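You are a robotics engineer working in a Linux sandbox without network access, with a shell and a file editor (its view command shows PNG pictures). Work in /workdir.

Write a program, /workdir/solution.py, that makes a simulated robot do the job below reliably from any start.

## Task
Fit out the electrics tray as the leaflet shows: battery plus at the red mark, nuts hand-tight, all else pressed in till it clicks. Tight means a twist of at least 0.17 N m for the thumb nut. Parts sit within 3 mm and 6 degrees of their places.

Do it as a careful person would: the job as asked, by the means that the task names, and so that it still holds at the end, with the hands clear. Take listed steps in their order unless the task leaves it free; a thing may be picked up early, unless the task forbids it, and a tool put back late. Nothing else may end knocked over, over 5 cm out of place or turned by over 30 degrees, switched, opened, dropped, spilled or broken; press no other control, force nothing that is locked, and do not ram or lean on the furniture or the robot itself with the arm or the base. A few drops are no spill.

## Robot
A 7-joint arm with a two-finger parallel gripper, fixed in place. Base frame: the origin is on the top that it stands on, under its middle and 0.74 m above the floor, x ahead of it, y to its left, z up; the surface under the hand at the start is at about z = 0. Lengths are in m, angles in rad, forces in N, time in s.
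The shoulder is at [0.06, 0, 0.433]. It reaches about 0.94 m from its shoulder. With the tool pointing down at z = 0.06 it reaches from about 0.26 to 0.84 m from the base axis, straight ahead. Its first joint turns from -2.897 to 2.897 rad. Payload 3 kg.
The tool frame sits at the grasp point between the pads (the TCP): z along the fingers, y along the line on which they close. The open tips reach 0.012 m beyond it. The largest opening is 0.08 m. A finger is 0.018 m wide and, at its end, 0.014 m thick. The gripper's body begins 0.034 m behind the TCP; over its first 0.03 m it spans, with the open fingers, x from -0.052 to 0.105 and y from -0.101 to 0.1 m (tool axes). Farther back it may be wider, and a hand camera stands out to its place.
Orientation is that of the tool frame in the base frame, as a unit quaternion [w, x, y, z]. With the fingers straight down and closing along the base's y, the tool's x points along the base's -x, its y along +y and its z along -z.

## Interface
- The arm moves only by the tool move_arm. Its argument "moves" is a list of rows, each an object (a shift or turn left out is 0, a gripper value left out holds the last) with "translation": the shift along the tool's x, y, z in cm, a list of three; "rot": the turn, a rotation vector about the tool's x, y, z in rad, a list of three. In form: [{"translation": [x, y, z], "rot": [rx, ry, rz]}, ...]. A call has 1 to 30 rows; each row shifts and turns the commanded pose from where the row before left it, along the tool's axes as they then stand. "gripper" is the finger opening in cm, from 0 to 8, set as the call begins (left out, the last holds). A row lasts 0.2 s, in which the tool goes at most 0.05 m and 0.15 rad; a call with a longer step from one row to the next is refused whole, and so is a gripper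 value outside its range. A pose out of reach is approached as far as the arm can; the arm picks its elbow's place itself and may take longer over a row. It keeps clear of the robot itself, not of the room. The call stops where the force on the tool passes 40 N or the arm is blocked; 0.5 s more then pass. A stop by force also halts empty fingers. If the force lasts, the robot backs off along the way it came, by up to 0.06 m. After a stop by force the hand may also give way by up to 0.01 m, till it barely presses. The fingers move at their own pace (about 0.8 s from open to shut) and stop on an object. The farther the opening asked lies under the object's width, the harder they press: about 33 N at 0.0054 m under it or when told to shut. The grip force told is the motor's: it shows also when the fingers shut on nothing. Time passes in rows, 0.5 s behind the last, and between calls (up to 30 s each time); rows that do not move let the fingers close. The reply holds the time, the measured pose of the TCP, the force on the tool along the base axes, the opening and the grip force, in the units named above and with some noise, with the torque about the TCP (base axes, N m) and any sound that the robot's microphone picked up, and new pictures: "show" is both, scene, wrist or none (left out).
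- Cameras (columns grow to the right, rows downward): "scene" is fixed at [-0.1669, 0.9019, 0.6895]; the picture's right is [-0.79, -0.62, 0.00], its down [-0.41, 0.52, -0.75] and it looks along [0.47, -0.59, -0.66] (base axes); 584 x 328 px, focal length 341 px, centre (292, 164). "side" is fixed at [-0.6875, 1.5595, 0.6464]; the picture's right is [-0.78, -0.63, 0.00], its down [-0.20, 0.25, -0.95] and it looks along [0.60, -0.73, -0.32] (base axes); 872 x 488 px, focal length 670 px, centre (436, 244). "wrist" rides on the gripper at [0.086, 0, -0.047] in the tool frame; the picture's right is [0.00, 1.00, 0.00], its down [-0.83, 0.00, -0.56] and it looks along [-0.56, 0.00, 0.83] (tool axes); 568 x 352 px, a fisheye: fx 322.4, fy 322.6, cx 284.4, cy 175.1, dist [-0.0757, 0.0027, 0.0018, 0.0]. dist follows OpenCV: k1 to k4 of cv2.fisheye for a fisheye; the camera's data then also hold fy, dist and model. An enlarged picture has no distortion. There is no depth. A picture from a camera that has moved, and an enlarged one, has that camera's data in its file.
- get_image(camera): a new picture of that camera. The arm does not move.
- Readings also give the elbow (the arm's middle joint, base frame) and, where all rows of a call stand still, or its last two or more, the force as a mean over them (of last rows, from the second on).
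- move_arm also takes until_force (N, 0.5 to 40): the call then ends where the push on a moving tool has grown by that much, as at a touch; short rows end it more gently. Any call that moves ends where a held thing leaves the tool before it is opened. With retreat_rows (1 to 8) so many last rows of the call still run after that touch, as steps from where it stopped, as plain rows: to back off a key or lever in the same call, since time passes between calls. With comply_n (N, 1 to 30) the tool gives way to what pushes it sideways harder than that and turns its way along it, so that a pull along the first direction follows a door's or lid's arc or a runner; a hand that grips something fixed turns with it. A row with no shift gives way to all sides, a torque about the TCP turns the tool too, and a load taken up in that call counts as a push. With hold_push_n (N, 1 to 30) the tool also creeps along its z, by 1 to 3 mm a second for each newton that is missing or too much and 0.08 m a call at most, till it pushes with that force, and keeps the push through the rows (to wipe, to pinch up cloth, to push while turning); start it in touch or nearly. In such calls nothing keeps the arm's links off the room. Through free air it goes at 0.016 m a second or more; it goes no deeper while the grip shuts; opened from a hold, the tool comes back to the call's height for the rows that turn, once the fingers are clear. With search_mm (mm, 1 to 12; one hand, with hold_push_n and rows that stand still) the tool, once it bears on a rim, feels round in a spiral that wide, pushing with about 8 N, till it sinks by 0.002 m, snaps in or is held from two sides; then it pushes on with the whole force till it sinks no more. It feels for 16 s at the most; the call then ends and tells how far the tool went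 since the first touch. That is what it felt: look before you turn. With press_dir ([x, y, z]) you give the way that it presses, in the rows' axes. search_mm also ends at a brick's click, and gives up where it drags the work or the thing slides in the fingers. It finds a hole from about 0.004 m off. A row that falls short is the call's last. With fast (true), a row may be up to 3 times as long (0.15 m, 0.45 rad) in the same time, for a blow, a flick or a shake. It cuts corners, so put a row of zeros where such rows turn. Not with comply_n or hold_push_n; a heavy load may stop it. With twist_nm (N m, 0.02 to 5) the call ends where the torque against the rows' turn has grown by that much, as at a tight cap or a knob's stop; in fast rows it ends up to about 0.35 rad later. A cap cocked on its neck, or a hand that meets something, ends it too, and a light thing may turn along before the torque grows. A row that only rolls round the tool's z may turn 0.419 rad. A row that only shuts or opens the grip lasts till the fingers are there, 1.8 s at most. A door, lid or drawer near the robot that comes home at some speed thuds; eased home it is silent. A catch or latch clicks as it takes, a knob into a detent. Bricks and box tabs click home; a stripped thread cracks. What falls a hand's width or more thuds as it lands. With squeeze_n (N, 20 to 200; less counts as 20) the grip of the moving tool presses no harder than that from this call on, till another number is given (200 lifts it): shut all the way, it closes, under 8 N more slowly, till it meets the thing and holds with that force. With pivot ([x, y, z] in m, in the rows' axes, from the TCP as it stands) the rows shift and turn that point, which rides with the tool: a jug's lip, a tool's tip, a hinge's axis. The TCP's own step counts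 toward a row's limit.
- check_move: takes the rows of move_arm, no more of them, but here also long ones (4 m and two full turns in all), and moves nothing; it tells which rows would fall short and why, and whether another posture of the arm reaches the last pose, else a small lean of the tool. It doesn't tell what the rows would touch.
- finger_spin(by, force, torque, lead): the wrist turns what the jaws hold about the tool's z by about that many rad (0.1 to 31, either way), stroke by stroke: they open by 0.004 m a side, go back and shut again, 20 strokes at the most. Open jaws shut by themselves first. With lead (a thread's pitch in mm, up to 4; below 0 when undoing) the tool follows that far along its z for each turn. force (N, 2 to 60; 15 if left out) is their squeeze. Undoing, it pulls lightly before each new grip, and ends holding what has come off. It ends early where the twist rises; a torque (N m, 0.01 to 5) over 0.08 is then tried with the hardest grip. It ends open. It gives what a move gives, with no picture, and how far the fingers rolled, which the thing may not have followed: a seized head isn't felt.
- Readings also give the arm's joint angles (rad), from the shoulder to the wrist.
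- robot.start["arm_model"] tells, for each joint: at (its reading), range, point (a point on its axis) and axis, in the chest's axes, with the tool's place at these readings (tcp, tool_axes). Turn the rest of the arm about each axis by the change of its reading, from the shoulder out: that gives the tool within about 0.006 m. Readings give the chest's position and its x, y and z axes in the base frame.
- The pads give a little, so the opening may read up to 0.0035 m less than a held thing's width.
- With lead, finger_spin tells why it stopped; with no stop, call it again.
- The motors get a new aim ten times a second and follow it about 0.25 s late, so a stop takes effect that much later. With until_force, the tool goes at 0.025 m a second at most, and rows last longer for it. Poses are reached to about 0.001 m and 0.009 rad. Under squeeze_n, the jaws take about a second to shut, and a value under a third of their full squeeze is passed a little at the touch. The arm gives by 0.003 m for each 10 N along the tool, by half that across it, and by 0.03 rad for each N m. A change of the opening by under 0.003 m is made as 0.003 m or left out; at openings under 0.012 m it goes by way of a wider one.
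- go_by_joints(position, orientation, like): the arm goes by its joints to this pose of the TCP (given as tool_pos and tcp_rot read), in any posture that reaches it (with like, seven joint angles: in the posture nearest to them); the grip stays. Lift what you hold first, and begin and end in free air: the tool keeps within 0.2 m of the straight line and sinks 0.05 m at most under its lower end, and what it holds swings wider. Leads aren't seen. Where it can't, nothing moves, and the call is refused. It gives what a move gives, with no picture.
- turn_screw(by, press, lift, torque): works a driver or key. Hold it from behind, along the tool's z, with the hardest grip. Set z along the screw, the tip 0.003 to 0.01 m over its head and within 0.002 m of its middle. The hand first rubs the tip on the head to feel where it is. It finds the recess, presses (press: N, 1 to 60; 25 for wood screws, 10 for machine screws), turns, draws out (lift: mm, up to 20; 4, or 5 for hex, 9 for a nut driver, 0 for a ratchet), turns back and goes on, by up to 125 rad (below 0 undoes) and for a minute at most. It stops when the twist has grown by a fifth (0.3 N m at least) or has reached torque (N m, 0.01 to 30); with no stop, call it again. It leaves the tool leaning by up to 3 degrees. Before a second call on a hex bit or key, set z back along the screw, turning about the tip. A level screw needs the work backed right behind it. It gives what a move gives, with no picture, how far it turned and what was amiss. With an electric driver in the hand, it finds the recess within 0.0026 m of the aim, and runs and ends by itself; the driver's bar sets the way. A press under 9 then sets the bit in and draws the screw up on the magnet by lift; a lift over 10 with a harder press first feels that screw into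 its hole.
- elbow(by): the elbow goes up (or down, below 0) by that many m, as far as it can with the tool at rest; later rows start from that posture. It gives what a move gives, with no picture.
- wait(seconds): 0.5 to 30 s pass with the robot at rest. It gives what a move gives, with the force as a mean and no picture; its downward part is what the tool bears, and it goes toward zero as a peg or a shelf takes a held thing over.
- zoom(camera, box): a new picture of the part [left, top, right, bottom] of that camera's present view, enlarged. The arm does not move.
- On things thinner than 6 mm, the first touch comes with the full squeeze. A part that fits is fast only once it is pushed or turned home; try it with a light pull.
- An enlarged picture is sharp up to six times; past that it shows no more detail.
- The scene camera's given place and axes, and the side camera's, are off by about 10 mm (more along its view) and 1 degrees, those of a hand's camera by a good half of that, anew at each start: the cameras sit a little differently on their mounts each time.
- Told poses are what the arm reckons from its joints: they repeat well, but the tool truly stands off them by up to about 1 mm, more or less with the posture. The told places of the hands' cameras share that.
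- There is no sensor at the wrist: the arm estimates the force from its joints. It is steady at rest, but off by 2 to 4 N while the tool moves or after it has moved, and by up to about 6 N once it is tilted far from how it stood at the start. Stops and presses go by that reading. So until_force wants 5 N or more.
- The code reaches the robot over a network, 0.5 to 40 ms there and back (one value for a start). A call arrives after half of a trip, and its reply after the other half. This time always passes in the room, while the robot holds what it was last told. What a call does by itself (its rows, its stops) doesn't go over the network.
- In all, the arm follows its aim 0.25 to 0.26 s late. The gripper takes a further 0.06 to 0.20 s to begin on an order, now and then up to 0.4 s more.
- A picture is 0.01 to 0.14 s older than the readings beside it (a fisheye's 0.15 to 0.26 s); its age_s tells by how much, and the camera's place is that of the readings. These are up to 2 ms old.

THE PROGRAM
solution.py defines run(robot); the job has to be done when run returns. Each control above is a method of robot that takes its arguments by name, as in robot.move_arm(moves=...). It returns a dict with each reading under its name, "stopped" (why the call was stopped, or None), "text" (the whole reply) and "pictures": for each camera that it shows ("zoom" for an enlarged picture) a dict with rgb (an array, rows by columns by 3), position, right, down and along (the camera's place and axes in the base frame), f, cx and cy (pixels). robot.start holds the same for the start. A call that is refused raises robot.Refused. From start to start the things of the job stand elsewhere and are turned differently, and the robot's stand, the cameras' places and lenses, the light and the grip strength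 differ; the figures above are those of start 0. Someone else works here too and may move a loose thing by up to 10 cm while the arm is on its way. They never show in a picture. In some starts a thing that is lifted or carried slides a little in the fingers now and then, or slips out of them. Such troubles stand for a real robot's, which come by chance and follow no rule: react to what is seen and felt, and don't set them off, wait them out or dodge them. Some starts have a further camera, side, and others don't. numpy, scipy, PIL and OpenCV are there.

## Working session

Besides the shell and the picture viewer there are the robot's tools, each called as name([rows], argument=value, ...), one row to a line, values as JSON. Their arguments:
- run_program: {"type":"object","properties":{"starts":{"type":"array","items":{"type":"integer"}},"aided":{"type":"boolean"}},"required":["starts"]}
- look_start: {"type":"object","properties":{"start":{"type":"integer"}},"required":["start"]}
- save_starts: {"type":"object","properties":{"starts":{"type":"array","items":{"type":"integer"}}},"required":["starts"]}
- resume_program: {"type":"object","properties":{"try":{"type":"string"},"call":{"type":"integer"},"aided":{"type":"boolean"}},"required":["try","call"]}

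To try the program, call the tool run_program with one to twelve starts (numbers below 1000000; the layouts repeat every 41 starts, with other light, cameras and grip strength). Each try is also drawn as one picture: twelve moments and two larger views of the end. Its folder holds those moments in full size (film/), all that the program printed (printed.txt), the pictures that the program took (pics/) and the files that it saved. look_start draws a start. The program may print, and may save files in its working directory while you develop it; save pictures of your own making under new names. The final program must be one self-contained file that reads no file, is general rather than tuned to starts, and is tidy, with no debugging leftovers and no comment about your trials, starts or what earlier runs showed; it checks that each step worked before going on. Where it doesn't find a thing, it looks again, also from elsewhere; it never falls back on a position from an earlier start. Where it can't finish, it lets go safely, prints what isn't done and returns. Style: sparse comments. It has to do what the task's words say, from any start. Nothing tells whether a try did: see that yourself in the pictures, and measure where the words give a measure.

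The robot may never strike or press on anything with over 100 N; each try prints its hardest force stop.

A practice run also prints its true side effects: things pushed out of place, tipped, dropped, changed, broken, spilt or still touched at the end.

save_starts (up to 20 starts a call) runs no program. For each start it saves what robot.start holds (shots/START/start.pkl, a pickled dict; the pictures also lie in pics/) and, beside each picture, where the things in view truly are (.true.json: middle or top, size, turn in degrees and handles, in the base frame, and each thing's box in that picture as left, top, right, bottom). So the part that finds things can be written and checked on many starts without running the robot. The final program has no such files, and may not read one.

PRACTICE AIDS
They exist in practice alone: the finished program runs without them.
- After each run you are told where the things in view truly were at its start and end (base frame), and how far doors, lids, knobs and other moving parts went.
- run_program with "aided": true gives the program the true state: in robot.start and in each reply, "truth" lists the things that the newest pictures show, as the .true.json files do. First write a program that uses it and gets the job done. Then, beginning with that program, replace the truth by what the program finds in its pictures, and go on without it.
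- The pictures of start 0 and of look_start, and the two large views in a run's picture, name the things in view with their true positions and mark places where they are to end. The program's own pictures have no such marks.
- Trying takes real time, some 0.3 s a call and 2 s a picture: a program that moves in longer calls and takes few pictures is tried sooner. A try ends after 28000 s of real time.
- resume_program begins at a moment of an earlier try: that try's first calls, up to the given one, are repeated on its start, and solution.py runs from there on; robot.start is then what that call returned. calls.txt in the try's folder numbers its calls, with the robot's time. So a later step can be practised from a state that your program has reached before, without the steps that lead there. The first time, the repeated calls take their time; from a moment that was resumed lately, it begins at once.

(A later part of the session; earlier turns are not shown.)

```bash
cd /workdir; cat src/80_fitter*
```

```text
# ---------------------------------------------------------------- handling the parts

TIGHT = 0.17
NUT_HOME = 114.0
DITHER = np.array([(0, 0, 0), (0, 0, 0), (1.3, 0, 0), (-1.3, 0, 0), (0, 1.3, 0), (0, -1.3, 0)])


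def flush(kind, G):
    """The grip once the closing fingers have turned the part onto its faces."""
    held = inv(G)
    R = held[:3, :3]
    faces = np.r_[R.T, -R.T]
    if kind.round:
        across = unit(EYE[1] - R[:, 2] * R[1, 2])
        faces = np.array([R[:, 2], -R[:, 2], across])
    face = faces[faces[:, 1].argmax()]
    held = moved(held, np.r_[0, 0, 0, unit(np.cross(face, EYE[1])) * angle_between(face, EYE[1])], kind.centre)
    reach = carry(held, kind.corners)[:, 1]
    return inv(shifted(held, -EYE[1] * (reach.max() + reach.min()) / 2))


def breadth(part):
    return np.ptp(part.kind.span(part.G[:3, 1]))


def upright(T, foot):
    return pose(foot, rot(2, np.arctan2(T[1, 0], T[0, 0])))


class Handler(Lookout):
    """Picks parts up, sets them down and pushes them."""

    def __init__(self, robot):
        super().__init__(robot)
        self.held = None

    def opening(self, P, width, way, obstacles):
        """How far to open the fingers round a part: as wide as the room beside it bears."""
        least = passage(P[None], width, way, obstacles)[0]
        for spare in (6, 4.5, 3.2, 2.2, 1.5):
            if passage(P[None], width, way, obstacles, spare=spare)[0] <= max(least + 0.1, tightness(spare)):
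                break
        return min(width + 2 * spare, 80)

    def hover(self, P, way=UP, height=HOVER, extra=0.0):
        """Goes to where the tool can come straight down on P from, or up to extra higher."""
        self.shun(P)
        A = shifted(P, way * height)
        for more in (extra, extra / 2, 0) if extra else [0]:
            L = shifted(A, UP * more)
            q = self.posture(P, [A, L], self.fixed)[0]
            if q is not None and (not more or min(self.gaps(q[None])) > 6):
                break
        else:
            raise Trouble('a place is out of reach')
        if norm(L[:3, 3] - self.arm.T[:3, 3]) > 25 or abs(q - self.arm.q).max() > 0.3:
            self.travel(L, q)
        elif not self.arm.line(L, 10):
            raise Trouble('the arm was stopped on its way')
        self.failed = self.failed[:-1]

    def descend(self, P, way=UP, gap=4.0, past=0.0):
        """Comes down on P, the last part slowly; returns how far it is left short."""
        self.inspected = None
        aim = self.arm.approach(P, way, gap)
        if aim is not None:
            self.arm.feel(shifted(aim, -way * past), 5.5, 1.3)
        return (self.arm.T[:3, 3] - P[:3, 3]) @ way

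    def withdraw(self, way=UP, far=HOVER):
        """Backs off in a straight line, short of the robot's stand and the leaflet."""
        T = shifted(self.arm.T, np.outer(np.linspace(0, far, 12), way))
        room = clearance(fingers(0, self.arm.width) + HAND + self.load, T, self.scenery).min(1)
        self.arm.line(T[np.cumprod(room > min(room[0], 4) - 1).sum() - 1], 8)

    def retarget(self, plan):
        """The pinch on the part as it is seen from over it, or None if it has to be planned anew."""
        part, kind = plan.part, plan.part.kind
        before, tight = part.T, self.arm.width - plan.width < 8
        view = self.glance(part, carry(self.arm.T, 1.15 * self.seams().p) if tight else ())
        if not self.sighted(part, [view]):
            return None
        if kind.round:
            turn = spin(np.cross(before[:3, 2], part.T[:3, 2]))
            part.T = kind.placed(turn @ before[:3, :3], kind.middle(part.T))
        P = part.T @ plan.G
        planned, now = passage(np.array([plan.P, P]), plan.width, plan.way, self.around(part))
        if now > planned + 2.5:
            if difference(kind, part.T, before) < 0.5:
                self.shun(plan.P)
            return None
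        return shifted(P, -P[:3, 1] * self.play(view)) if tight else P

    def pick(self, plan):
        part, kind, arm = plan.part, plan.part.kind, self.arm
        arm.grip(self.opening(plan.P, plan.width, plan.way, self.around(part)))
        self.hover(plan.P, plan.way, extra=0.7 * kind.radius)
        P = self.retarget(plan)
        if P is None:
            return False
        self.shun(P)
        part.sure = False
        arm.line(shifted(P, plan.way * HOVER), 10)
        depth = carry(part.T, kind.corners)[:, 2].max() - fingers(arm.width, arm.width).at(P).corners()[:, 2].min()
        short = self.descend(P, plan.way, np.clip(depth + 1, 4, 14))
        if short > 2.5:
            self.withdraw(plan.way, HOVER - min(short, 20))
            raise Trouble('the fingers met something beside the ' + kind.name)
        if arm.stopped:
            arm.nudge(UP * 0.4)
        opening, part.G = arm.width, flush(kind, inv(part.T) @ arm.T)
        arm.grip(0)
        if arm.stopped:
            arm.nudge(UP * 0.8)
            arm.grip(0)
        if not -4.2 < arm.width - breadth(part) < 2 + 4 * (not plan.flush) or arm.width < 0.9:
            arm.grip(opening)
            self.withdraw(plan.way)
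            raise Trouble('the fingers missed the ' + kind.name)
        self.held, self.load, part.T, part.mirages = part, kind.boxes.at(inv(part.G)), None, Boxes()
        arm.feel(shifted(arm.goal, plan.way * 12), 9 + 5 * (kind is BATTERY), 2.5)
        self.withdraw(plan.way, HOVER - 8)
        self.check_hold()
        self.failed = self.failed[:-1]
        return True

    def check_hold(self):
        part = self.held
        if self.arm.width < max(breadth(part) - 6, 0.9) or 'left the tool' in self.arm.text:
            part.last = part.kind.middle(self.arm.T @ inv(part.G))
            self.held, self.load = None, Boxes()
            raise Trouble('the %s slipped from the fingers' % part.kind.name)

    def look_at_load(self, points=(), loose=False):
        part, kind = self.held, self.held.kind
        self.check_hold()
        corners = carry(self.arm.T @ inv(part.G), kind.centre + (kind.corners - kind.centre) * 1.3)
        view = self.look(np.r_[corners, np.reshape(points, (-1, 3))], 0.28 + kind.radius / 600)
        part.G = self.in_hand(view, part, loose)[0]
        self.load = kind.boxes.at(inv(part.G))
        return view

    def release(self, T, sure=True):
        part, arm = self.held, self.arm
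        arm.grip(self.opening(arm.T, breadth(part), UP, self.around(part)))
        self.held, self.load, part.T = None, Boxes(), T
        self.note(part, T, sure)
        self.withdraw(far=HOVER + 0.5 * part.kind.radius)

    def set_down(self, end, seat):
        part, arm = self.held, self.arm
        T = self.free_spot(part, end, breadth(part), arm.T[:3, 3], seat)
        self.hover(T @ part.G, height=20)
        self.look_at_load(T[:3, 3] + CORNERS * (20, 20, 0))
        P = T @ part.G
        level = clearance(fingers(arm.width, arm.width + 12) + HAND, P, GROUND).min() > -0.8
        if not level:
            P = pose(P[:3, 3], arm.T[:3, :3])
            P = shifted(P, UP * (part.kind.lowest(T) - part.kind.lowest(P @ inv(part.G))))
        arm.line(shifted(P, UP * 20), 10)
        arm.feel(shifted(P, UP * 4), 7, 4)
        arm.feel(shifted(P, -UP * 2.5), 5.5, 1.3)
        self.check_hold()
        short = arm.T[2, 3] - P[2, 3]
        arm.line(shifted(arm.T, UP * 0.3))
        part.moves += 1
        self.release(pose((arm.T @ inv(part.G))[:3, 3] * (1, 1, 0) + UP * T[2, 3], T[:3, :3]),
                     level and short < 2.5 and level_with(part.kind, T)[1] < 0.05)

    def push(self, plan):
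        part, arm = plan.part, self.arm
        arm.grip(0)
        self.hover(plan.P, plan.way)
        self.shun(plan.P)
        part.sure = False
        if self.descend(plan.P, plan.way, 10) > 2.5:
            self.withdraw(plan.way, 20)
            raise Trouble('the fingers met something beside the ' + part.kind.name)
        if arm.stopped:
            arm.nudge(UP * 0.6)
        start, along = arm.T[:3, 3], unit(plan.push)
        arm.feel(shifted(arm.goal, plan.push), 10, 3)
        self.note(part, shifted(part.T, along * max(norm(arm.T[:3, 3] - start) - 2.5, 0)), False)
        arm.nudge(-along * 3)
        self.withdraw(plan.way if passage(arm.T[None], 0, UP, self.around(part), spare=0)[0] > 3 else UP)


class Fitter(Handler):
    """Fills the seats."""

    def __init__(self, robot):
        super().__init__(robot)
        self.steps, self.wanted = leaflet(), self.parts[0]

    def align_seat(self, seat, view):
        """A cap's seat goes with the battery."""
        battery = self.parts[0]
        patch = Patch(view, seat.T[:3, 3], 90, 'grey', 0.3, self.boxes(battery) + self.load.at(self.arm.T), 'red')
        T = fit(BATTERY.shape, [patch], battery.T, [0.8, 0.8, 0.3, 1e-5, 1e-5, 0.01], (2, 1.5, 1, 0.7))
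        seat.T[:2, 3] = carry(T, [(-40 if seat.kind is RED_CAP else 40, -9, 0)])[0, :2]

    def line_up(self, end, goal):
        """Looks at the held part over its goal; returns the tool's end pose, or None if the grip does not allow it."""
        part = self.held
        room, height = self.goal_costs(part, goal, part.G[None])[2], goal.entry + 12 - end[2, 3]
        planned = room((end @ part.G)[None], breadth(part))[0]
        self.hover(end @ part.G, height=height)
        mouth = goal.T[:3, 3] * (1, 1, 0) + UP * goal.entry
        view = self.look_at_load(mouth + CORNERS * (part.kind.radius + 20) * (1, 1, 0))
        if part.kind in (RED_CAP, BLACK_CAP):
            self.align_seat(goal, view)
            end[:2, 3] = goal.T[:2, 3]
        for lift in (0, 0.7, 1.4) if isinstance(goal, Slot) else [0]:
            P = shifted(end @ part.G, UP * lift)
            if room(P[None], breadth(part))[0] < min(planned + 2.5, 16):
                self.arm.line(shifted(P, UP * (height - lift)), 10)
                return P
        return None

    def park(self, end, slot):
        """Stands the held fuse in a slot; tells whether that worked."""
        part, P = self.held, self.line_up(end, slot)
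        if P is None:
            return False
        self.descend(P, gap=max(slot.entry + 0.5 - end[2, 3], 1))
        self.check_hold()
        if (self.arm.T @ inv(part.G))[2, 3] > slot.entry - 1.5:
            self.withdraw(far=10)
            self.shun(P)
            return False
        part.moves += 1
        self.release(upright(end, slot.T[:3, 3]), False)
        return True

    def drive(self, P, seat):
        """Pushes the held part into its seat; returns how far it is left short."""
        arm, depth = self.arm, seat.entry - seat.T[2, 3]
        aim = arm.approach(P, UP, depth + 1)
        self.check_hold()
        if aim is not None and not seat.clicks:
            arm.feel(shifted(aim, -UP * 3), 7 + 4 * (seat.kind is BATTERY), 2)
        elif aim is not None and arm.feel(shifted(aim, UP * min(6, depth)), 9, 2) < 3:
            self.check_hold()
            arm.line(shifted(aim, -UP * 8), 1.2, until_force=16)
            if arm.clicked and arm.T[2, 3] > P[2, 3]:
                arm.line(shifted(aim, -UP * 8), 1.2, until_force=11)
            elif not arm.clicked and arm.T[2, 3] < P[2, 3] + 6 and seat.kind not in FUSES.values():
                arm.line(shifted(aim, -UP * 12), 1.2, until_force=31)
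        return arm.T[2, 3] - P[2, 3]

    def insert(self, end, seat):
        """Puts the held part into its seat; tells whether that worked."""
        part, arm = self.held, self.arm
        arm.sounds.clear()
        for attempt, offset in enumerate(DITHER):
            P = self.line_up(end, seat)
            if P is None:
                return False
            short = self.drive(shifted(P, offset), seat)
            if short > 2 and not arm.clicked and attempt % 2 and part.kind not in FUSES.values():
                arm.line(arm.T, hold_push_n=10, search_mm=3, press_dir=(-arm.T[2, :3]).tolist())
                short = arm.T[2, 3] - P[2, 3]
            self.check_hold()
            if arm.clicked or short < (1 if seat.clicks else 2):
                arm.line(shifted(arm.T, UP * 0.3))
                seat.clicked, seat.tries = arm.clicked, 0
                self.release(upright(end, (arm.T @ inv(part.G))[:3, 3] * (1, 1, 0) + UP * seat.T[2, 3]))
                self.sighted(part)
                return True
            self.withdraw(far=seat.entry + 12 - seat.T[2, 3] - short)
        if part.kind is COVER and short > 15:
            part.G = COVER.flip @ part.G
        self.shun(P)
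        return False

    def pry(self, trapped):
        """Stands a fuse up in its pocket with the blades of the one that is held."""
        arm, part = self.arm, self.held
        for _ in range(4):
            self.inspect(trapped)
            if not levers(trapped):
                return
            lever = Lever(part.kind, trapped)
            plan = self.ending(part, breadth(part), lever)
            P = self.line_up(plan.end.copy(), lever) if plan.goal is lever else None
            if P is None:
                return
            trapped.sure = False
            if self.descend(P, gap=5) < 1.5:
                start = arm.goal
                for offset in lever.arc():
                    arm.line(shifted(start, offset), 1.5, until_force=20)
            self.withdraw()
            self.check_hold()

    def helper_for(self, trapped):
        """The free fuse that is handiest to pry with."""
        def effort(part):
            return self.pinch(part, part.T, Lever(part.kind, trapped)).cost + 4 * (part.T[2, 2] < 0.6) - 2 * (part.moves > 0)

        spare = [part for part in self.parts if part.kind in FUSES.values() and part.T is not None
                 and not levers(part) and not any(seat.takes(part.T) for seat in self.steps[0] if seat.kind is part.kind)]
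        if not spare:
            raise Trouble('there is nothing to pry the %s up with' % trapped.kind.name)
        return min(spare, key=effort)

    def deliver(self, seat, plan=None):
        """Takes the held part towards the seat, or else sets it down."""
        part = self.held
        for attempt in range(4):
            plan = plan or self.ending(part, breadth(part), seat if attempt < 3 else None)
            if plan.cost == np.inf:
                raise Trouble('there is no way to put down the ' + part.kind.name)
            if not plan.goal:
                return self.set_down(plan.end, seat)
            if isinstance(plan.goal, Lever):
                return self.pry(plan.goal.trapped)
            if (self.insert if plan.goal is seat else self.park)(plan.end.copy(), plan.goal):
                return
            plan = None

    def upright_over(self, point, width, part):
        """The easiest pose of the tool, fingers down, at a point."""
        P = pose(point, tool(around(24)))
        costs = 0.15 * norm(P[:, :3, 0] - self.arm.T[:3, 0]) + passage(P, width, UP, self.around(part), spare=0)
        best, _ = cheapest(costs, [lambda i: self.strain(P[i])])
        if best is None:
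            raise Trouble('there is no room over the ' + part.kind.name)
        return P[best]

    def press(self, part, seat):
        """Presses a part home with shut fingers; tells whether it went all the way."""
        arm, kind = self.arm, part.kind
        top = seat.T[:3, 3] + UP * (kind.top + TIP)
        raised = max(carry(part.T, kind.corners)[:, 2].max() + TIP - top[2], 0)
        P = self.upright_over(top, 0, part)
        arm.grip(0)
        self.hover(P, height=raised + 15)
        arm.sounds.clear()
        aim = arm.approach(P, UP, raised + 2)
        for force in (20, 32) if seat.clicks else [12]:
            if aim is not None and not arm.clicked:
                arm.line(shifted(aim, -UP * 13), 1.2, until_force=force)
        short = arm.T[2, 3] - top[2]
        seat.clicked |= arm.clicked
        self.withdraw(far=HOVER + 0.5 * kind.radius)
        self.inspected = None
        part.T = upright(part.T, seat.T[:3, 3] + UP * short * (short > 1.5 and not arm.clicked))
        self.sighted(part)
        return abs(short) < 1.5

    def screw(self, seat):
        """Turns a nut some way down its stud, with the fingers above the battery's posts; tells whether it is tight."""
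        part, arm = seat.part, self.arm
        P = self.upright_over(seat.T[:3, 3] * (1, 1, 0) + UP * (max(part.T[2, 3] + 6.5, 124) + TIP), 33, part)
        arm.grip(34)
        self.hover(P, height=18)
        self.look(seat.T[:3, 3] + CORNERS * (45, 45, 0))
        if self.descend(P, gap=9) > 2:
            self.withdraw(far=15)
            raise Trouble('the fingers met something beside a nut')
        rolled, hard = arm.twirl(np.clip(2 * PI * (part.T[2, 3] - NUT_HOME) + 6, 6, 15))
        part.T = upright(part.T, np.r_[seat.T[:2, 3], max(part.T[2, 3] - rolled / 2 / PI, NUT_HOME)])
        tight = part.T[2, 3] < NUT_HOME + 0.5 and (arm.twist() > TIGHT or hard)
        self.withdraw()
        return tight

    def tighten(self, seats):
        """Turns the nuts by turns, so that the bar stays level, till each is tight beside the other."""
        firm = []
        for seat in seats * 10:
            try:
                if self.screw(seat):
                    firm.append(seat)
            except Trouble as trouble:
                print('Setback:', trouble)
                self.recover()
            if len(firm) > 2 and set(firm[1:]) == set(seats):
                return
        raise Trouble('the nuts did not come tight')

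    def finish(self, part, seat):
        """Sees to a part that has entered its seat."""
        seat.tries += 1
        home = seat.has(part.T) and (seat.clicked or not seat.clicks)
        if not home and part.kind is not NUT:
            home = self.press(part, seat) or seat.clicked
        if home and part.sure and seat.has(part.T):
            part.seat, seat.part, self.failed = seat, part, self.failed[:0]
            if part.kind in FUSES.values():
                part.T = seat.T

    def advance(self, seat):
        """Takes one step towards filling the seat."""
        self.slots = {}
        if self.held:
            return self.deliver(next((s for s in [seat] + self.steps[0] if s.kind is self.held.kind and not s.part), None))
        for part in self.parts:
            if part.T is None and part.last is not None:
                return self.hunt(part)
        part = min((p for p in self.parts if p.kind is seat.kind and not p.seat), key=lambda p: p.remoteness(seat))
        self.wanted = part
        if part.T is None:
            return self.hunt(part)
        if not part.sure:
            return self.inspect(part)
        if seat.takes(part.T) and seat.tries < 3:
            return self.finish(part, seat)
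        seat.clicked = False
        if levers(part) and self.pinch(part, part.T, seat).cost > 20:
            part, trapped = self.helper_for(part), part
            seat = Lever(part.kind, trapped)
        plan = self.next_step(part, seat)
        if plan.cost == np.inf:
            part.sure = False
            raise Trouble('there is no way to take hold of the ' + part.kind.name)
        if not plan.part.sure or (plan.push is not None and plan.part is not self.inspected):
            self.inspect(plan.part)
        elif plan.push is not None:
            self.push(plan)
        elif self.pick(plan):
            if not plan.flush:
                self.look_at_load(loose=True)
            self.deliver(seat if plan.part is part else None, plan if plan.flush else None)

    def fill(self, seat):
        setbacks = 0
        for _ in range(30):
            if seat.part or setbacks > 5:
                break
            try:
                self.advance(seat)
            except (Trouble, self.robot.Refused) as trouble:
                print('Setback:', trouble)
                setbacks += 1
                self.wanted.setbacks += 1
                self.recover()

    def recover(self):
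        if self.held:
            try:
                self.check_hold()
            except Trouble:
                pass
        if min(self.gaps(self.arm.q[None])) < 6:
            self.withdraw(far=20)

    def review(self, seats):
        """Looks over filled seats; one whose part is not in it counts as empty again."""
        centre, views = np.mean([seat.T[:3, 3] for seat in seats], 0), []
        corners = np.concatenate([seat.kind.boxes.at(seat.T).corners() for seat in seats])
        points = corners + 20 * np.sign(corners - centre)
        for bearing in (-PI / 2, 0, PI):
            if len(views) < 2:
                views += self.look_from(bearing, centre, 130 + np.ptp(points[:, 0]) * 0.6, points, 0.4)
        self.inspected = None
        for seat in seats:
            part, T = seat.part, seat.part.T
            if not self.sighted(part, views):
                self.inspect(part)
            if part.T is None or not seat.has(part.T):
                part.seat, seat.part, seat.clicked, seat.tries = None, None, False, 0
            else:
                part.T = T

    def prepare(self):
        self.find_tray()
        self.loose = ANYWHERE
        self.take_stock(self.calibrate())
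        self.loose = Boxes()
        if any(part.T is None for part in self.parts):
            self.survey_anew()

    def complete(self, seats, shown=()):
        for _ in range(3):
            trapped = [part.kind for part in self.parts if levers(part)]
            for seat in sorted([*shown, *seats], key=lambda seat: seat.kind not in trapped):
                self.fill(seat)
            if shown and all(seat.part for seat in shown):
                self.review(shown)
            if all(seat.part for seat in [*shown, *seats]):
                return
        raise Trouble('a step could not be finished')

    def retire(self):
        """Lays down what is still held and takes the hand clear."""
        for _ in range(3):
            try:
                if self.held:
                    self.deliver(None)
                self.travel(*self.viewpoint(TRAY_MIDDLE, 400, self.bearings()[0], 0.45, PI))
                return
            except (Trouble, self.robot.Refused):
                self.recover()
        if self.held:
            self.arm.feel(shifted(self.arm.T, -UP * self.arm.T[2, 3]), 6, 3)
            self.release(self.arm.T @ inv(self.held.G), False)

    def work(self):
        self.prepare()
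        for seats in self.steps:
            self.complete(seats, seats * (seats is self.steps[0]))
            if seats[0].kind is NUT:
                self.tighten(seats)
        self.complete([], sum(self.steps[1:], []))
```

```bash
cd /workdir; cat src/60_planning* src/62_planner*
```

```text
# ---------------------------------------------------------------- choosing grips

STEP = 3.0
HOVER = 30.0
FLOOR = Boxes.block(2000, 2000, (-40, 0))


def pinches(kind, T, skewed):
    """Lines to close the fingers on: the line, the normal of the faces that it meets, and the skew between them."""
    R = T[:3, :3]
    normals = list(R.T)
    if kind.round:
        level = unit(np.cross(R[:, 2], UP)) if abs(R[2, 2]) < 0.999 else R[:, 0]
        normals = [R[:, 2]] + [spin(R[:, 2] * a) @ level for a in around(24)[:12]]
    if not skewed:
        return [(n, n, 0.0) for n in normals if abs(n[2]) < 0.4]
    lines = []
    for n in normals[:2] if kind in FUSES.values() or kind.round and abs(R[2, 2]) < 0.8 else normals:
        for turn, roll in grid(steps(0.6, 0.2), steps(0.22, 0.11)):
            line = (rot(2, np.arctan2(n[1], n[0]) + turn) @ rot(1, roll))[:, 0]
            skew = angle_between(line, n)
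            if 0.05 < skew < np.clip(14 / kind.radius, 0.25, 0.8) and not (turn and kind.round and abs(R[2, 2]) > 0.8):
                lines.append((line, n, skew))
    return lines


class Grips:
    """Ways to pinch a part that lies at T: the tool's poses in the part's frame (G) and in the board's (P)."""
    PAD = grid(np.arange(-8.5, 9), [0], np.arange(-8.5, TIP))

    def __init__(self, kind, T, obstacles, skewed):
        tilts = steps(0.7, 0.35) if skewed else steps(1.05, 0.0875 if kind.radius < 18 and not kind.round else 0.131)
        found = [self.on_line(kind, T, tilts, *pinch) for pinch in pinches(kind, T, skewed)]
        found = [item for item in found if item] or [(np.zeros((0, 4, 4)), [], [], [])]
        self.G, self.width, self.cost, self.flush = (np.concatenate(column) for column in zip(*found))
        self.P, self.obstacles = T @ self.G, obstacles
        self.room, self.ways = np.full(len(self.G), np.nan), np.tile(UP, (len(self.G), 1))
        pinned = clearance(kind.boxes, shifted(T, np.outer((0, 6, 14, 24), UP)), obstacles).min(1)
        self.cost += 3 * (pinned[1:].min() < min(pinned[0], 0) - 1.5)

    def access(self, index):
        """The cost of getting the fingers into these grips, from above or else along their length."""
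        new = np.unique(index[np.isnan(self.room[index])])
        self.room[new] = passage(self.P[new], self.width[new], UP, self.obstacles)
        new = new[(self.room[new] > 1.5) & (self.P[new, 2, 2] > -0.95)]
        along = passage(self.P[new], self.width[new], -self.P[new, :3, 2], self.obstacles) + 0.7
        new, along = new[along < self.room[new]], along[along < self.room[new]]
        self.room[new], self.ways[new] = along, -self.P[new, :3, 2]
        return self.room[index]

    def on_line(self, kind, T, tilts, line, normal, skew):
        reach = kind.span(line @ T[:3, :3]) + line @ T[:3, 3]
        width = np.ptp(reach)
        if width > 68:
            return None
        middle = kind.middle(T)
        middle = middle + line * (reach.mean() - middle @ line)
        endwise = abs(normal @ T[:3, 2]) > 0.9
        first = T[:3, 0] if endwise else T[:3, 2]
        plane = np.array([first, np.cross(normal, first)])
        half = abs(plane @ T[:3, :3]) @ kind.core
        if endwise:
            half = np.minimum(half, np.maximum(abs(kind.corners[kind.corners[:, 2] < 0.1, :2]).max(0), 2.3))
        if kind.round:
            half = 0.8 * half if endwise else np.array([kind.core[2], 3])
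        down = unit(line * line[2] - UP)
        side = np.cross(line, down)
        wide, tall = half @ abs(plane @ side), half @ abs(plane[:, 2])
        low, top = kind.lowest(T), middle[2] + tall
        levels = np.linspace(max(low + 0.7, top - 24), top - 2.2, int(np.clip(2 * tall, 3, 9)))
        offsets = np.unique(np.r_[np.linspace(-1, 1, 7 if skew else 11) * (wide + 7), 0])
        tilt, offset, level = grid(tilts, offsets, levels).T
        z = np.outer(np.cos(tilt), down) + np.outer(np.sin(tilt), side)
        R = np.stack([np.cross(line, z), np.broadcast_to(line, z.shape), z], -1)
        drop = abs(R[:, 2]) @ (9, width / 2 + 15, TIP)
        p = np.outer(offset, side) + np.outer((level + drop - middle[2]) / down[2], down)
        pad = ((plane @ R) @ self.PAD.T + (p @ plane.T)[..., None]).astype(np.float32)
        touch = (abs(pad) < half[:, None]).all(1)
        area = touch.sum(1)
        lever = norm((pad * touch[:, None]).sum(2) / np.maximum(area, 1)[:, None] @ plane * (1, 1, 0.2))
        ample = min(2.4 * half.prod(), 260)
        cost = (0.45 * np.maximum(ample / np.maximum(area, 1), 1) + lever * (0.25 if kind is BATTERY else 0.04)
                + 0.5 * tilt ** 2 + 3 * abs(line[2]) + endwise * (2 if kind in FUSES.values() else 0.7)
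                + (1.5 + 4 * skew) * (skew > 0) + 0.15 * np.maximum(low + 1.8 - level, 0))
        G = inv(T) @ pose(middle + p, R)
        keep = area > max(0.16 * ample, 7)
        if kind is BAR and width > 40:
            keep = (area > 14) & (clearance(fingers(width + 1, width + 12), G, kind.boxes).min(1) > 0.45) & (not skew)
        G = G[keep]
        G = np.r_[G, G @ pose(R=rot(2, PI))]
        return G, np.full(len(G), round(width, 1)), np.tile(cost[keep], 2), np.full(len(G), not skew)


def tightness(gap):
    return np.where(gap > -0.8, 3 / np.clip(gap + 1, 0.2, 6) - 0.5, np.inf)


def passage(P, width, way, obstacles, ground=GROUND, length=HOVER, spare=1.0):
    """The cost of the hand's coming down to the poses P from the directions way, with its fingers just open."""
    cost = np.zeros(len(P))
    way = np.broadcast_to(way, (len(P), 3))
    for w in np.unique(width):
        jaws = fingers(w, w + 2 * spare)
        tips = Boxes(jaws.T[:2], jaws.h[:2])
        index = np.nonzero(np.broadcast_to(width, len(P)) == w)[0]
        gap = np.full(len(index), 5.0)
        stages = [(tips, 0, obstacles, 0), (tips, 0, ground, None), (HAND, 0, obstacles + ground, 2), (jaws, 0, obstacles, 0)]
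        stages += [(jaws, far, obstacles + ground, 0) for far in (4.5, 11, 20) if far < length]
        stages += [(jaws + HAND, far, obstacles + ground, 1) for far in np.arange(length, 8, -15)]
        for movers, far, things, margin in stages:
            gaps = clearance(movers, shifted(P[index], way[index] * far), things, 5 + (margin or 0)).min(1)
            gap = np.where(gaps > 0.2, gap, -1) if margin is None else np.minimum(gap, gaps - margin)
            cost[index] = tightness(gap)
            index, gap = index[gap > -0.8], gap[gap > -0.8]
    return cost


def cheapest(costs, extras, limit=np.inf, budget=6000):
    """The index with the least cost once the extra costs, which are slow to reckon, are added; and that cost."""
    order = np.argsort(costs)[:budget]
    best = None
    for first in range(0, len(order), 300):
        index = order[first:first + 300]
        total = costs[index]
        for extra in extras[:-1]:
            index, total = index[total < limit], total[total < limit]
            total = total + extra(index) if len(index) else total
        for k in np.argsort(total):
            if total[k] >= limit:
                break
            cost = total[k] + extras[-1](index[k])
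            if cost < limit:
                best, limit = index[k], cost
        if costs[order[first]] >= limit:
            break
    return best, limit if best is not None else np.inf


class Seat:
    """A place that takes a part from above. The part is clear of it while its foot is over entry."""

    def __init__(self, kind, x, y, foot, entry):
        self.kind, self.T, self.entry = kind, pose((x, y, foot)), entry
        self.clicks = kind not in (BATTERY, BAR, NUT)
        self.part, self.clicked, self.tries = None, False, 0

    def poses(self, G):
        """For each grip, the poses in which to let go of the part, and their costs."""
        ends = self.T @ pose(R=rot(2, around(24 if self.kind.round else self.kind.fold)))
        tilt = np.arccos(np.clip(-G[:, 2, 2], -1, 1))
        cost = np.where(tilt < 0.8, 4.5 * tilt + 3 * tilt ** 2, np.inf)
        if self.kind is NUT:
            cost = np.where(tilt < 0.1, cost + norm(G[:, :2, 3]), np.inf)
        return np.broadcast_to(ends, (len(G),) + ends.shape), np.outer(cost, np.ones(len(ends)))

    def miss(self, T):
        """How far a part at T is from sitting here: sideways, upwards and by turn."""
        d = T[:3, 3] - self.T[:3, 3]
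        turns = [angle_between(T[:3, 2], UP)]
        if not self.kind.round:
            turns = [norm(spin_of(rot(2, yaw) @ T[:3, :3])) for yaw in around(self.kind.fold)]
        return norm(d[:2]), d[2], min(turns)

    def takes(self, T):
        """Whether a part at T has entered far enough to be pressed home."""
        aside, _, turn = self.miss(T)
        return aside < 3.5 and T[2, 3] < self.entry - 1 and turn < (0.3 if self.clicks else 0.08)

    def has(self, T):
        aside, above, turn = self.miss(T)
        return aside < 2.5 and above < 2 and turn < 0.12


class Slot(Seat):
    """An empty holder, or a gap between sockets, that keeps a fuse upright while the hand takes a new grip."""

    def poses(self, G):
        yaw, lean, past = grid((0, PI), steps(0.2, 0.1), (0, 3.5)).T
        ends = pose(self.T[:3, 3] + 7 * UP, rot(2, yaw) @ rot(1, lean)) @ pose(-7 * UP)
        P = ends @ G[:, None]
        tips = P[..., 2, 3] + TIP * P[..., 2, 2] - abs(P[..., 2, :2]) @ (9, 24)
        lift = np.maximum(self.entry + 1.2 - past - tips, 0.8)
        tilt = np.arccos(np.clip(-P[..., 2, 2], -1, 1))
        cost = 0.12 * np.maximum(lift - 2, 0) ** 2 + 15 * lean ** 2 + tilt + 3 * (abs(G[:, None, 1, 1]) < 0.9)
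        return shifted(ends, lift[..., None] * UP), np.where((lift < 7) & (tilt < 1.1), cost, np.inf)


class Lever(Seat):
    """Where the blades of a fuse get behind another that lies in a pocket."""

    def __init__(self, kind, trapped):
        T, self.wall = max(levers(trapped), key=lambda item: item[0])[1:]
        super().__init__(kind, 0, 0, 0, T[2, 3] + 15)
        self.T, self.trapped = T, trapped

    def poses(self, G):
        ends, cost = super().poses(G)
        return ends, np.where(abs(G[:, None, 0, 1]) > 0.9, cost, np.inf)

    def arc(self):
        """The way of the blades' tips as they tip the fuse up against the wall."""
        angles = np.linspace(0, 1.5, 8)
        return np.outer(self.wall - 17.5 * np.cos(angles), self.T[:3, 0]) + np.outer(17.5 * np.sin(angles), UP)


def levers(part):
    """The places behind a fuse that lies in a pocket: how good each is, its pose, and how far ahead the wall is."""
    if part.kind not in FUSES.values() or part.T is None or abs(part.T[2, 0]) < 0.6:
        return []
    middle, found = part.kind.middle(part.T), []
    for x, y, w, d, floor in POCKETS:
        centre, half = np.array([x, y, floor + 0.9]), np.array([w, d or w, 22]) / 2 - 3
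        if (abs(middle - centre) < half).all():
            for R in rot(2, around(4) if d else np.arctan2(part.T[1, 1], part.T[0, 1]) + around(2)):
                wall, side = half @ abs(R[:, :2]) if d else (np.sqrt(half[0] ** 2 - 90), 10.5)
                aside = np.clip((middle - centre) @ R[:, 1], 10.5 - side, side - 10.5)
                back = np.arange(2, 17, 0.25)
                T = pose(centre + aside * R[:, 1] - np.outer(back, R[:, 0]), R)
                gaps = clearance(FUSE_BOXES, T, NESTS + part.kind.boxes.at(part.T)).min(1).clip(None, 1.8)
                i = gaps.argmax()
                found.append((gaps[i] + 4 * abs(R[:, 0] @ part.T[:3, 1]), T[i], back[i] + wall))
    return found


class Part:
    """T is None while the part is lost or held. A sure part can be reached for without a closer look."""

    def __init__(self, kind):
        self.kind, self.T, self.G, self.seat = kind, None, None, None
        self.sure = False
        self.last = None
        self.moves = self.setbacks = 0
        self.mirages = Boxes()

    def remoteness(self, seat):
        if self.T is None:
            return np.inf
        return norm(self.T[:3, 3] - seat.T[:3, 3]) + 300 * self.setbacks - 900 * (self.moves > 0 or seat.takes(self.T))


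class Plan:
    """A pinch (the tool at P, coming from the direction way) and the pose that the part ends in; or a push."""

    def __init__(self, cost=np.inf, **details):
        self.cost, self.goal, self.push = cost, None, None
        self.__dict__.update(details)


def cheaper(*plans):
    return min(plans, key=lambda plan: plan.cost)


def rest_poses(kind, G):
    """For each grip, the ways to set the part on a floor, and how far each is from ready to be fitted.

    The last way is to let go of it, fingers down, just over the floor."""
    ups = np.r_[EYE, -EYE] * np.ones((len(G), 1, 1))
    left = [STEP + 3, STEP + 6, 2 * STEP + 5] * 2 if kind in FUSES.values() else [STEP + 1, STEP + 1, 0] * 2
    left[-1] = 0 if kind is NUT else 2 * STEP + 5
    if kind.round:
        ups[:, 0] = unit(np.cross(G[:, :3, 1], UP) + 1e-6 * G[:, :3, 0] * (1, 1, 0))
        ups[:, 3] = -ups[:, 0]
        left[1] = left[4] = np.inf
    axis = np.cross(ups, UP) + 1e-9 * EYE[0]
    R = spin((unit(axis) * angle_between(ups, UP)[..., None]).reshape(-1, 3)).reshape(len(G), -1, 3, 3)
    T = pose(R=np.concatenate([R, DOWN @ inv(G)[:, None, :3, :3]], 1))
    T = shifted(T, -kind.middle(T) * (1, 1, 0) - kind.lowest(T)[..., None] * UP)
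    T[:, -1, 2, 3] += np.maximum(TIP + 0.6 - (T[:, -1] @ G)[:, 2, 3], 0)
    return T, np.r_[left, 2 * STEP + 6]


class Planner(Station):
    """Works out the next step for a part. Its goal is the seat, a slot, or a floor (None)."""

    def __init__(self, robot):
        super().__init__(robot)
        self.parts = []
        self.strains, self.slots = {}, {}
        self.failed = np.zeros((0, 4, 4))

    def boxes(self, *without):
        return sum([p.kind.boxes.at(p.T) for p in self.parts if p.T is not None and p not in without], Boxes())

    def obstacles(self):
        return self.fixed + self.loose + self.boxes()

    def around(self, *without):
        return self.furniture + self.boxes(*without)

    def shun(self, P):
        self.failed = np.r_[self.failed, P[None]]

    def strain(self, P, way=UP):
        """The cost of a pose of the tool: for the arm's posture, and for being like one that has failed."""
        key = (*np.round(P[:3, 3] / 20), *np.round(P[:3, 1:3].ravel() * 14), *np.round(way * 3))
        if key not in self.strains:
            self.strains[key] = self.posture(P, [shifted(P, way * HOVER)], self.fixed)[1]
        unlike = (self.failed - P)[:, :3] / (0.5, 0.5, 0.5, 8)
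        return self.strains[key] + 4 * np.exp(-(unlike ** 2).sum((1, 2))).sum()

    def good_slots(self, part, seat):
        """The best free slots for a fuse, each with the cost of going on from there to the seat."""
        if (part, seat) not in self.slots:
            found = []
            for slot in (Slot(part.kind, *place) for place in SLOTS):
                if self.boxes().distance(slot.T[:3, 3] + 10 * UP).min(initial=99) > 6:
                    tilted = pose(slot.T[:3, 3] + 25 * UP, tool(around(2)[:, None], np.array([-0.6, 0.6]))).reshape(-1, 4, 4)
                    entering = min(passage(tilted, 19, UP, self.around(part)) + [self.strain(P) for P in tilted])
                    onward = self.pinch(part, slot.T, seat, limit=12, goals=[seat]).cost if entering < 8 else np.inf
                    found.append((entering + onward + 0.7 * (slot.T[2, 3] == PLATE_TOP), slot, onward))
            found.sort(key=lambda item: item[0])
            self.slots[part, seat] = [(slot, onward) for cost, slot, onward in found[:3] if cost < np.inf]
        return self.slots[part, seat]

    def goals(self, part, seat):
        """The goals that lead towards the seat, and what is left to do after each."""
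        slots = self.good_slots(part, seat) if seat and part.kind in FUSES.values() else []
        least = min([onward for _, onward in slots], default=0)
        slots = {slot: STEP + onward - least + 0.7 * part.moves for slot, onward in slots}
        return {**({seat: 3 - max(least, 3)} if seat else {}), **slots, None: 0}

    def goal_costs(self, part, goal, G, without=()):
        """The part's end poses for each grip; their first costs; and the slower costs of room and of the arm's strain."""
        if goal:
            obstacles, length = self.around(part, *without), goal.entry + 12 - goal.T[2, 3]
            return (*goal.poses(G), lambda P, width: passage(P, width, UP, obstacles, length=length), self.strain)
        ends, left = rest_poses(part.kind, G)
        tilt = np.arccos(np.clip(-(ends[..., 2, :3] * G[:, None, :3, 2]).sum(-1), -1, 1))
        prior = np.where(tilt < 1.06, STEP + left + np.minimum(left, STEP) * 0.5 * part.moves + 0.4 * tilt ** 2, np.inf)
        return ends, prior, lambda P, width: passage(shifted(P, UP * 0.4), width, UP, Boxes(), FLOOR, 0), lambda P: 0.3

    def choose(self, part, grips, goal, left, limit, without):
        """The best pairing of a grip with one of the part's poses at the goal."""
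        ends, prior, room, strain = self.goal_costs(part, goal, grips.G, without)
        count = prior.shape[1]

        def tools(index):
            i, j = np.divmod(index, count)
            return ends[i, j] @ grips.G[i], grips.width[i]

        extras = [lambda index: grips.access(index // count), lambda index: room(*tools(index)),
                  lambda index: self.strain(grips.P[index // count], grips.ways[index // count]) + strain(tools(index)[0])]
        best, cost = cheapest((prior + left + grips.cost[:, None]).ravel(), extras, limit)
        if best is None:
            return Plan()
        i, j = divmod(best, count)
        return Plan(cost, part=part, P=grips.P[i], G=grips.G[i], width=grips.width[i], way=grips.ways[i],
                    flush=grips.flush[i], end=ends[i, j], goal=goal)

    def pinch(self, part, T, seat, without=(), limit=25.0, skew=True, goals=None):
        """The best way to take the part from T towards the seat, or out of the way if there is no seat."""
        goals = dict.fromkeys(goals, 0) if goals else self.goals(part, seat)
        rebate = STEP + 1 if part.kind in FUSES.values() and T[2, 2] < 0.6 else 0
        best, limit = Plan(), limit + rebate
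        for skewed in (False, True)[:1 + skew]:
            if best.cost < STEP + 5 + rebate:
                break
            grips = Grips(part.kind, T, self.around(part, *without), skewed)
            for goal, left in goals.items():
                if len(grips.G) and (not skewed or not goal or goal.kind is COVER):
                    most = min(limit, best.cost, 12 + rebate if goal else np.inf)
                    best = cheaper(best, self.choose(part, grips, goal, left, most, without))
        best.cost -= rebate
        return best

    def ending(self, part, width, seat):
        """Where to take the part that is held."""
        best = Plan()
        for goal, left in self.goals(part, seat).items():
            ends, prior, room, strain = self.goal_costs(part, goal, part.G[None])
            P = ends[0] @ part.G
            prior = prior[0] + left + (0.1 * norm(P[:, :3, 0] - self.arm.T[:3, 0]) if goal else STEP)
            i, cost = cheapest(prior, [lambda i: room(P[i], width), lambda i: strain(P[i])], best.cost)
            if i is not None:
                best = Plan(cost, end=ends[0, i], goal=goal)
        return best

    def free_spots(self, part, end, start, seat):
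        """Places on a floor with room for the part, apart from each other, and their costs."""
        spots = floor_of((-440, 460, -260, 200), 20).reshape(-1, 3)
        size = norm(carry(end, part.kind.corners)[:, :2]).max()
        edge = rot(2, around(8))[:, :, 0] * (size + 10)
        flat = (ground_level(spots[:, None] + edge) == spots[:, 2:]).all(1)
        room = self.around(part).distance(spots + UP * 8).min(1) - size
        reach = norm(spots[:, :2] - self.arm.base[:2, 3])
        way = norm(spots - start) + (norm(spots - seat.T[:3, 3]) if seat else 0)
        cost = 20 / np.clip(room, 1, 70) + ((reach - 510) / 150) ** 2 + way / 500 + 0.5 * (spots[:, 2] == PLATE_TOP)
        cost[~flat | (room < 12)] = np.inf
        if not seat:
            cost += 3 * (spots[:, 2] == PLATE_TOP) + 3 * (norm(spots - start) < 110)
        found = []
        while len(found) < 14 and cost.min() < np.inf:
            found.append((spots[cost.argmin()], cost.min()))
            cost[norm(spots - found[-1][0]) < 55] = np.inf
        return found

    def free_spot(self, part, end, width, start, seat):
        """Where to set down the part, which end gives on a floor, so that the next step is easy."""
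        end = shifted(end, -UP * clearance(fingers(width, width + 6) + HAND, end @ part.G, FLOOR, 0).min())
        spots = self.free_spots(part, end, start, seat)
        T = np.reshape([pose(spot, rot(2, around(16))) @ end for spot, _ in spots], (-1, 4, 4))
        cost = np.repeat([c for _, c in spots], 16) + passage(shifted(T @ part.G, UP * 0.4), width, UP, self.around(part), spare=3)
        cost += [self.strain(P) if c < np.inf else 0 for P, c in zip(T @ part.G, cost)]
        if not np.isfinite(cost).any():
            raise Trouble('there is no free spot for the ' + part.kind.name)
        best, least = T[cost.argmin()], np.inf
        for looked in range(16 if seat else 0):
            i = cost.argmin()
            if cost[i] + max(1.5, 0.7 * looked) >= least or cost[i] == np.inf:
                break
            total = cost[i] + self.pinch(part, T[i], seat, limit=min(least - cost[i], 25), skew=False).cost
            best, least = (T[i], total) if total < least else (best, least)
            cost[i] = np.inf
            cost += 0.5 * (abs(T - T[i])[:, :3, :3].max((1, 2)) < 0.5) + 0.2 * (norm(T[:, :3, 3] - T[i, :3, 3]) < 40)
        return best

    def shove(self, part, seat, without=(), limit=25.0):
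        """The best push with shut fingers that brings the part to where it can be pinched."""
        kind, T = part.kind, part.T
        obstacles, corners = self.around(part, *without), carry(T, kind.corners)
        low, middle = corners[:, 2].min(), kind.middle(T)
        level = T[:3, abs(T[2, :3]).argmin()]
        heights = np.unique(np.minimum((1, 6, 11, 17), np.ptp(corners[:, 2]) - 3.5))
        best = Plan(limit)
        for heading in np.arctan2(level[1], level[0]) + around(4 if kind.radius > 40 else 8):
            d = rot(2, heading)[:, 0]
            far = np.arange(0, 100, 2.0)
            gaps = clearance(kind.boxes, shifted(T, np.outer(far, d) + UP), obstacles + GROUND).min(1)
            free = (gaps > min(gaps[0], 0.9) - 0.5) & (ground_level(middle + np.outer(far + 12, d)) >= low - 2)
            longest = far[np.cumprod(free).sum() - 1]
            yaw, tilt, height = grid(around(4), steps(0.98, 0.07), heights).T
            R = tool(heading + yaw, tilt)
            P = pose(middle * (1, 1, 0) + np.outer(low + height + abs(R[:, 2]) @ (9, 14, TIP), UP), R)
            P = shifted(P, -R[:, :, 2] * (1, 1, 0) * TIP - d * (middle @ d - (corners @ d).min() + 40))
            for _ in range(5):
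                P = shifted(P, np.outer(clearance(fingers(0, 0), P, kind.boxes.at(T), 40).min(1) - 2.5, d))
            ways = np.where(abs(tilt[:, None]) > 0.1, -R[:, :, 2], UP)
            ease, tight = STEP + 2 + 2 * abs(tilt) + 0.05 * height, passage(P, 0, ways, obstacles, spare=0)
            done = 0
            for length in sorted({min(v, longest) for v in (12, 22, 34, 48, 66, 90)} - {0, 2, 4}):
                for part_way in np.arange(length + 2.5, done, -8):
                    k = ease + tight < best.cost
                    tight[k] = np.maximum(tight[k], passage(shifted(P[k], d * part_way), 0, UP, obstacles, length=0, spare=0))
                done = length
                i, total = cheapest(ease + tight, [lambda i: self.strain(P[i], ways[i])], best.cost - 1)
                if i is None:
                    break
                total += length / 40
                total += self.pinch(part, shifted(T, d * length), seat, without, best.cost - total).cost
                if total < best.cost:
                    best = Plan(total, part=part, P=P[i], way=ways[i], push=d * (length + 2.5))
        return best if best.cost < limit else Plan()

    def next_step(self, part, seat, depth=0):
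        """What to do next to get the part to the seat or out of the way: this may be to move another part."""
        best = self.pinch(part, part.T, seat)
        if best.cost < 10 + 2 * part.moves:
            return best
        if depth == 0:
            best = cheaper(best, self.shove(part, seat, limit=min(best.cost, 25)))
        sites = [part.kind.middle(part.T)] + ([seat.T[:3, 3]] if seat else [])
        near = [(p.kind.boxes.at(p.T).distance(np.array(sites)).min(), p) for p in self.parts
                if p is not part and p.T is not None and not p.seat]
        near = [p for gap, p in sorted(near, key=lambda item: item[0]) if gap < 130][:5]
        for without in [[p] for p in near] + [near[:n] for n in range(2, len(near) + 1)]:
            limit = min(best.cost, 40) - (STEP + 2) * len(without)
            if depth > 1 or limit < 2 or (len(without) > 1 and best.cost < 20):
                break
            freed = self.pinch(part, part.T, seat, without, limit)
            if depth == 0 and min(best.cost, freed.cost) > 20 and (len(without) == len(near) or without[0] in near[:2]):
                freed = self.shove(part, seat, without, limit)
            if freed.cost < np.inf:
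                plan = self.next_step(without[0], None, depth + 1)
                plan.cost += freed.cost + (STEP + 2) * (len(without) - 1) - 2
                best = cheaper(best, plan)
        return best


SLOTS = ([(x + 10, y, PLATE_TOP, top) for x, y, _, _, top in FUSE_SOCKETS[:-1]]
         + [(x, y, BOARD_TOP, top) for x, y, _, _, top in HOLDERS[:6]])


def leaflet():
    """The seats, step by step."""
    def plugs(kinds, sockets):
        return [Seat(kind, x, y, PLATE_TOP, top) for kind, (x, y, *_, top) in zip(kinds, sockets)]

    return [plugs([FUSES[amps] for amps in (5, 10, 15, 10, 20, 30)], FUSE_SOCKETS)[::-1],
            [Seat(COVER, -58, -48, PLATE_TOP, 44)],
            plugs((RELAY, RELAY, FLASHER), SOCKETS[6:8] + [ROUND_SOCKET]),
            plugs((REGULATOR, IGNITION), SOCKETS[8:]),
            [Seat(BATTERY, -45, 58, PLATE_TOP, 49)],
            [Seat(BAR, -45, 67, 110, STUD_TOP)],
            [Seat(NUT, x, y, 120, STUD_TOP) for x, y in STUDS],
            [Seat(RED_CAP, -85, 49, 111, 119), Seat(BLACK_CAP, -5, 49, 111, 119)]]
```

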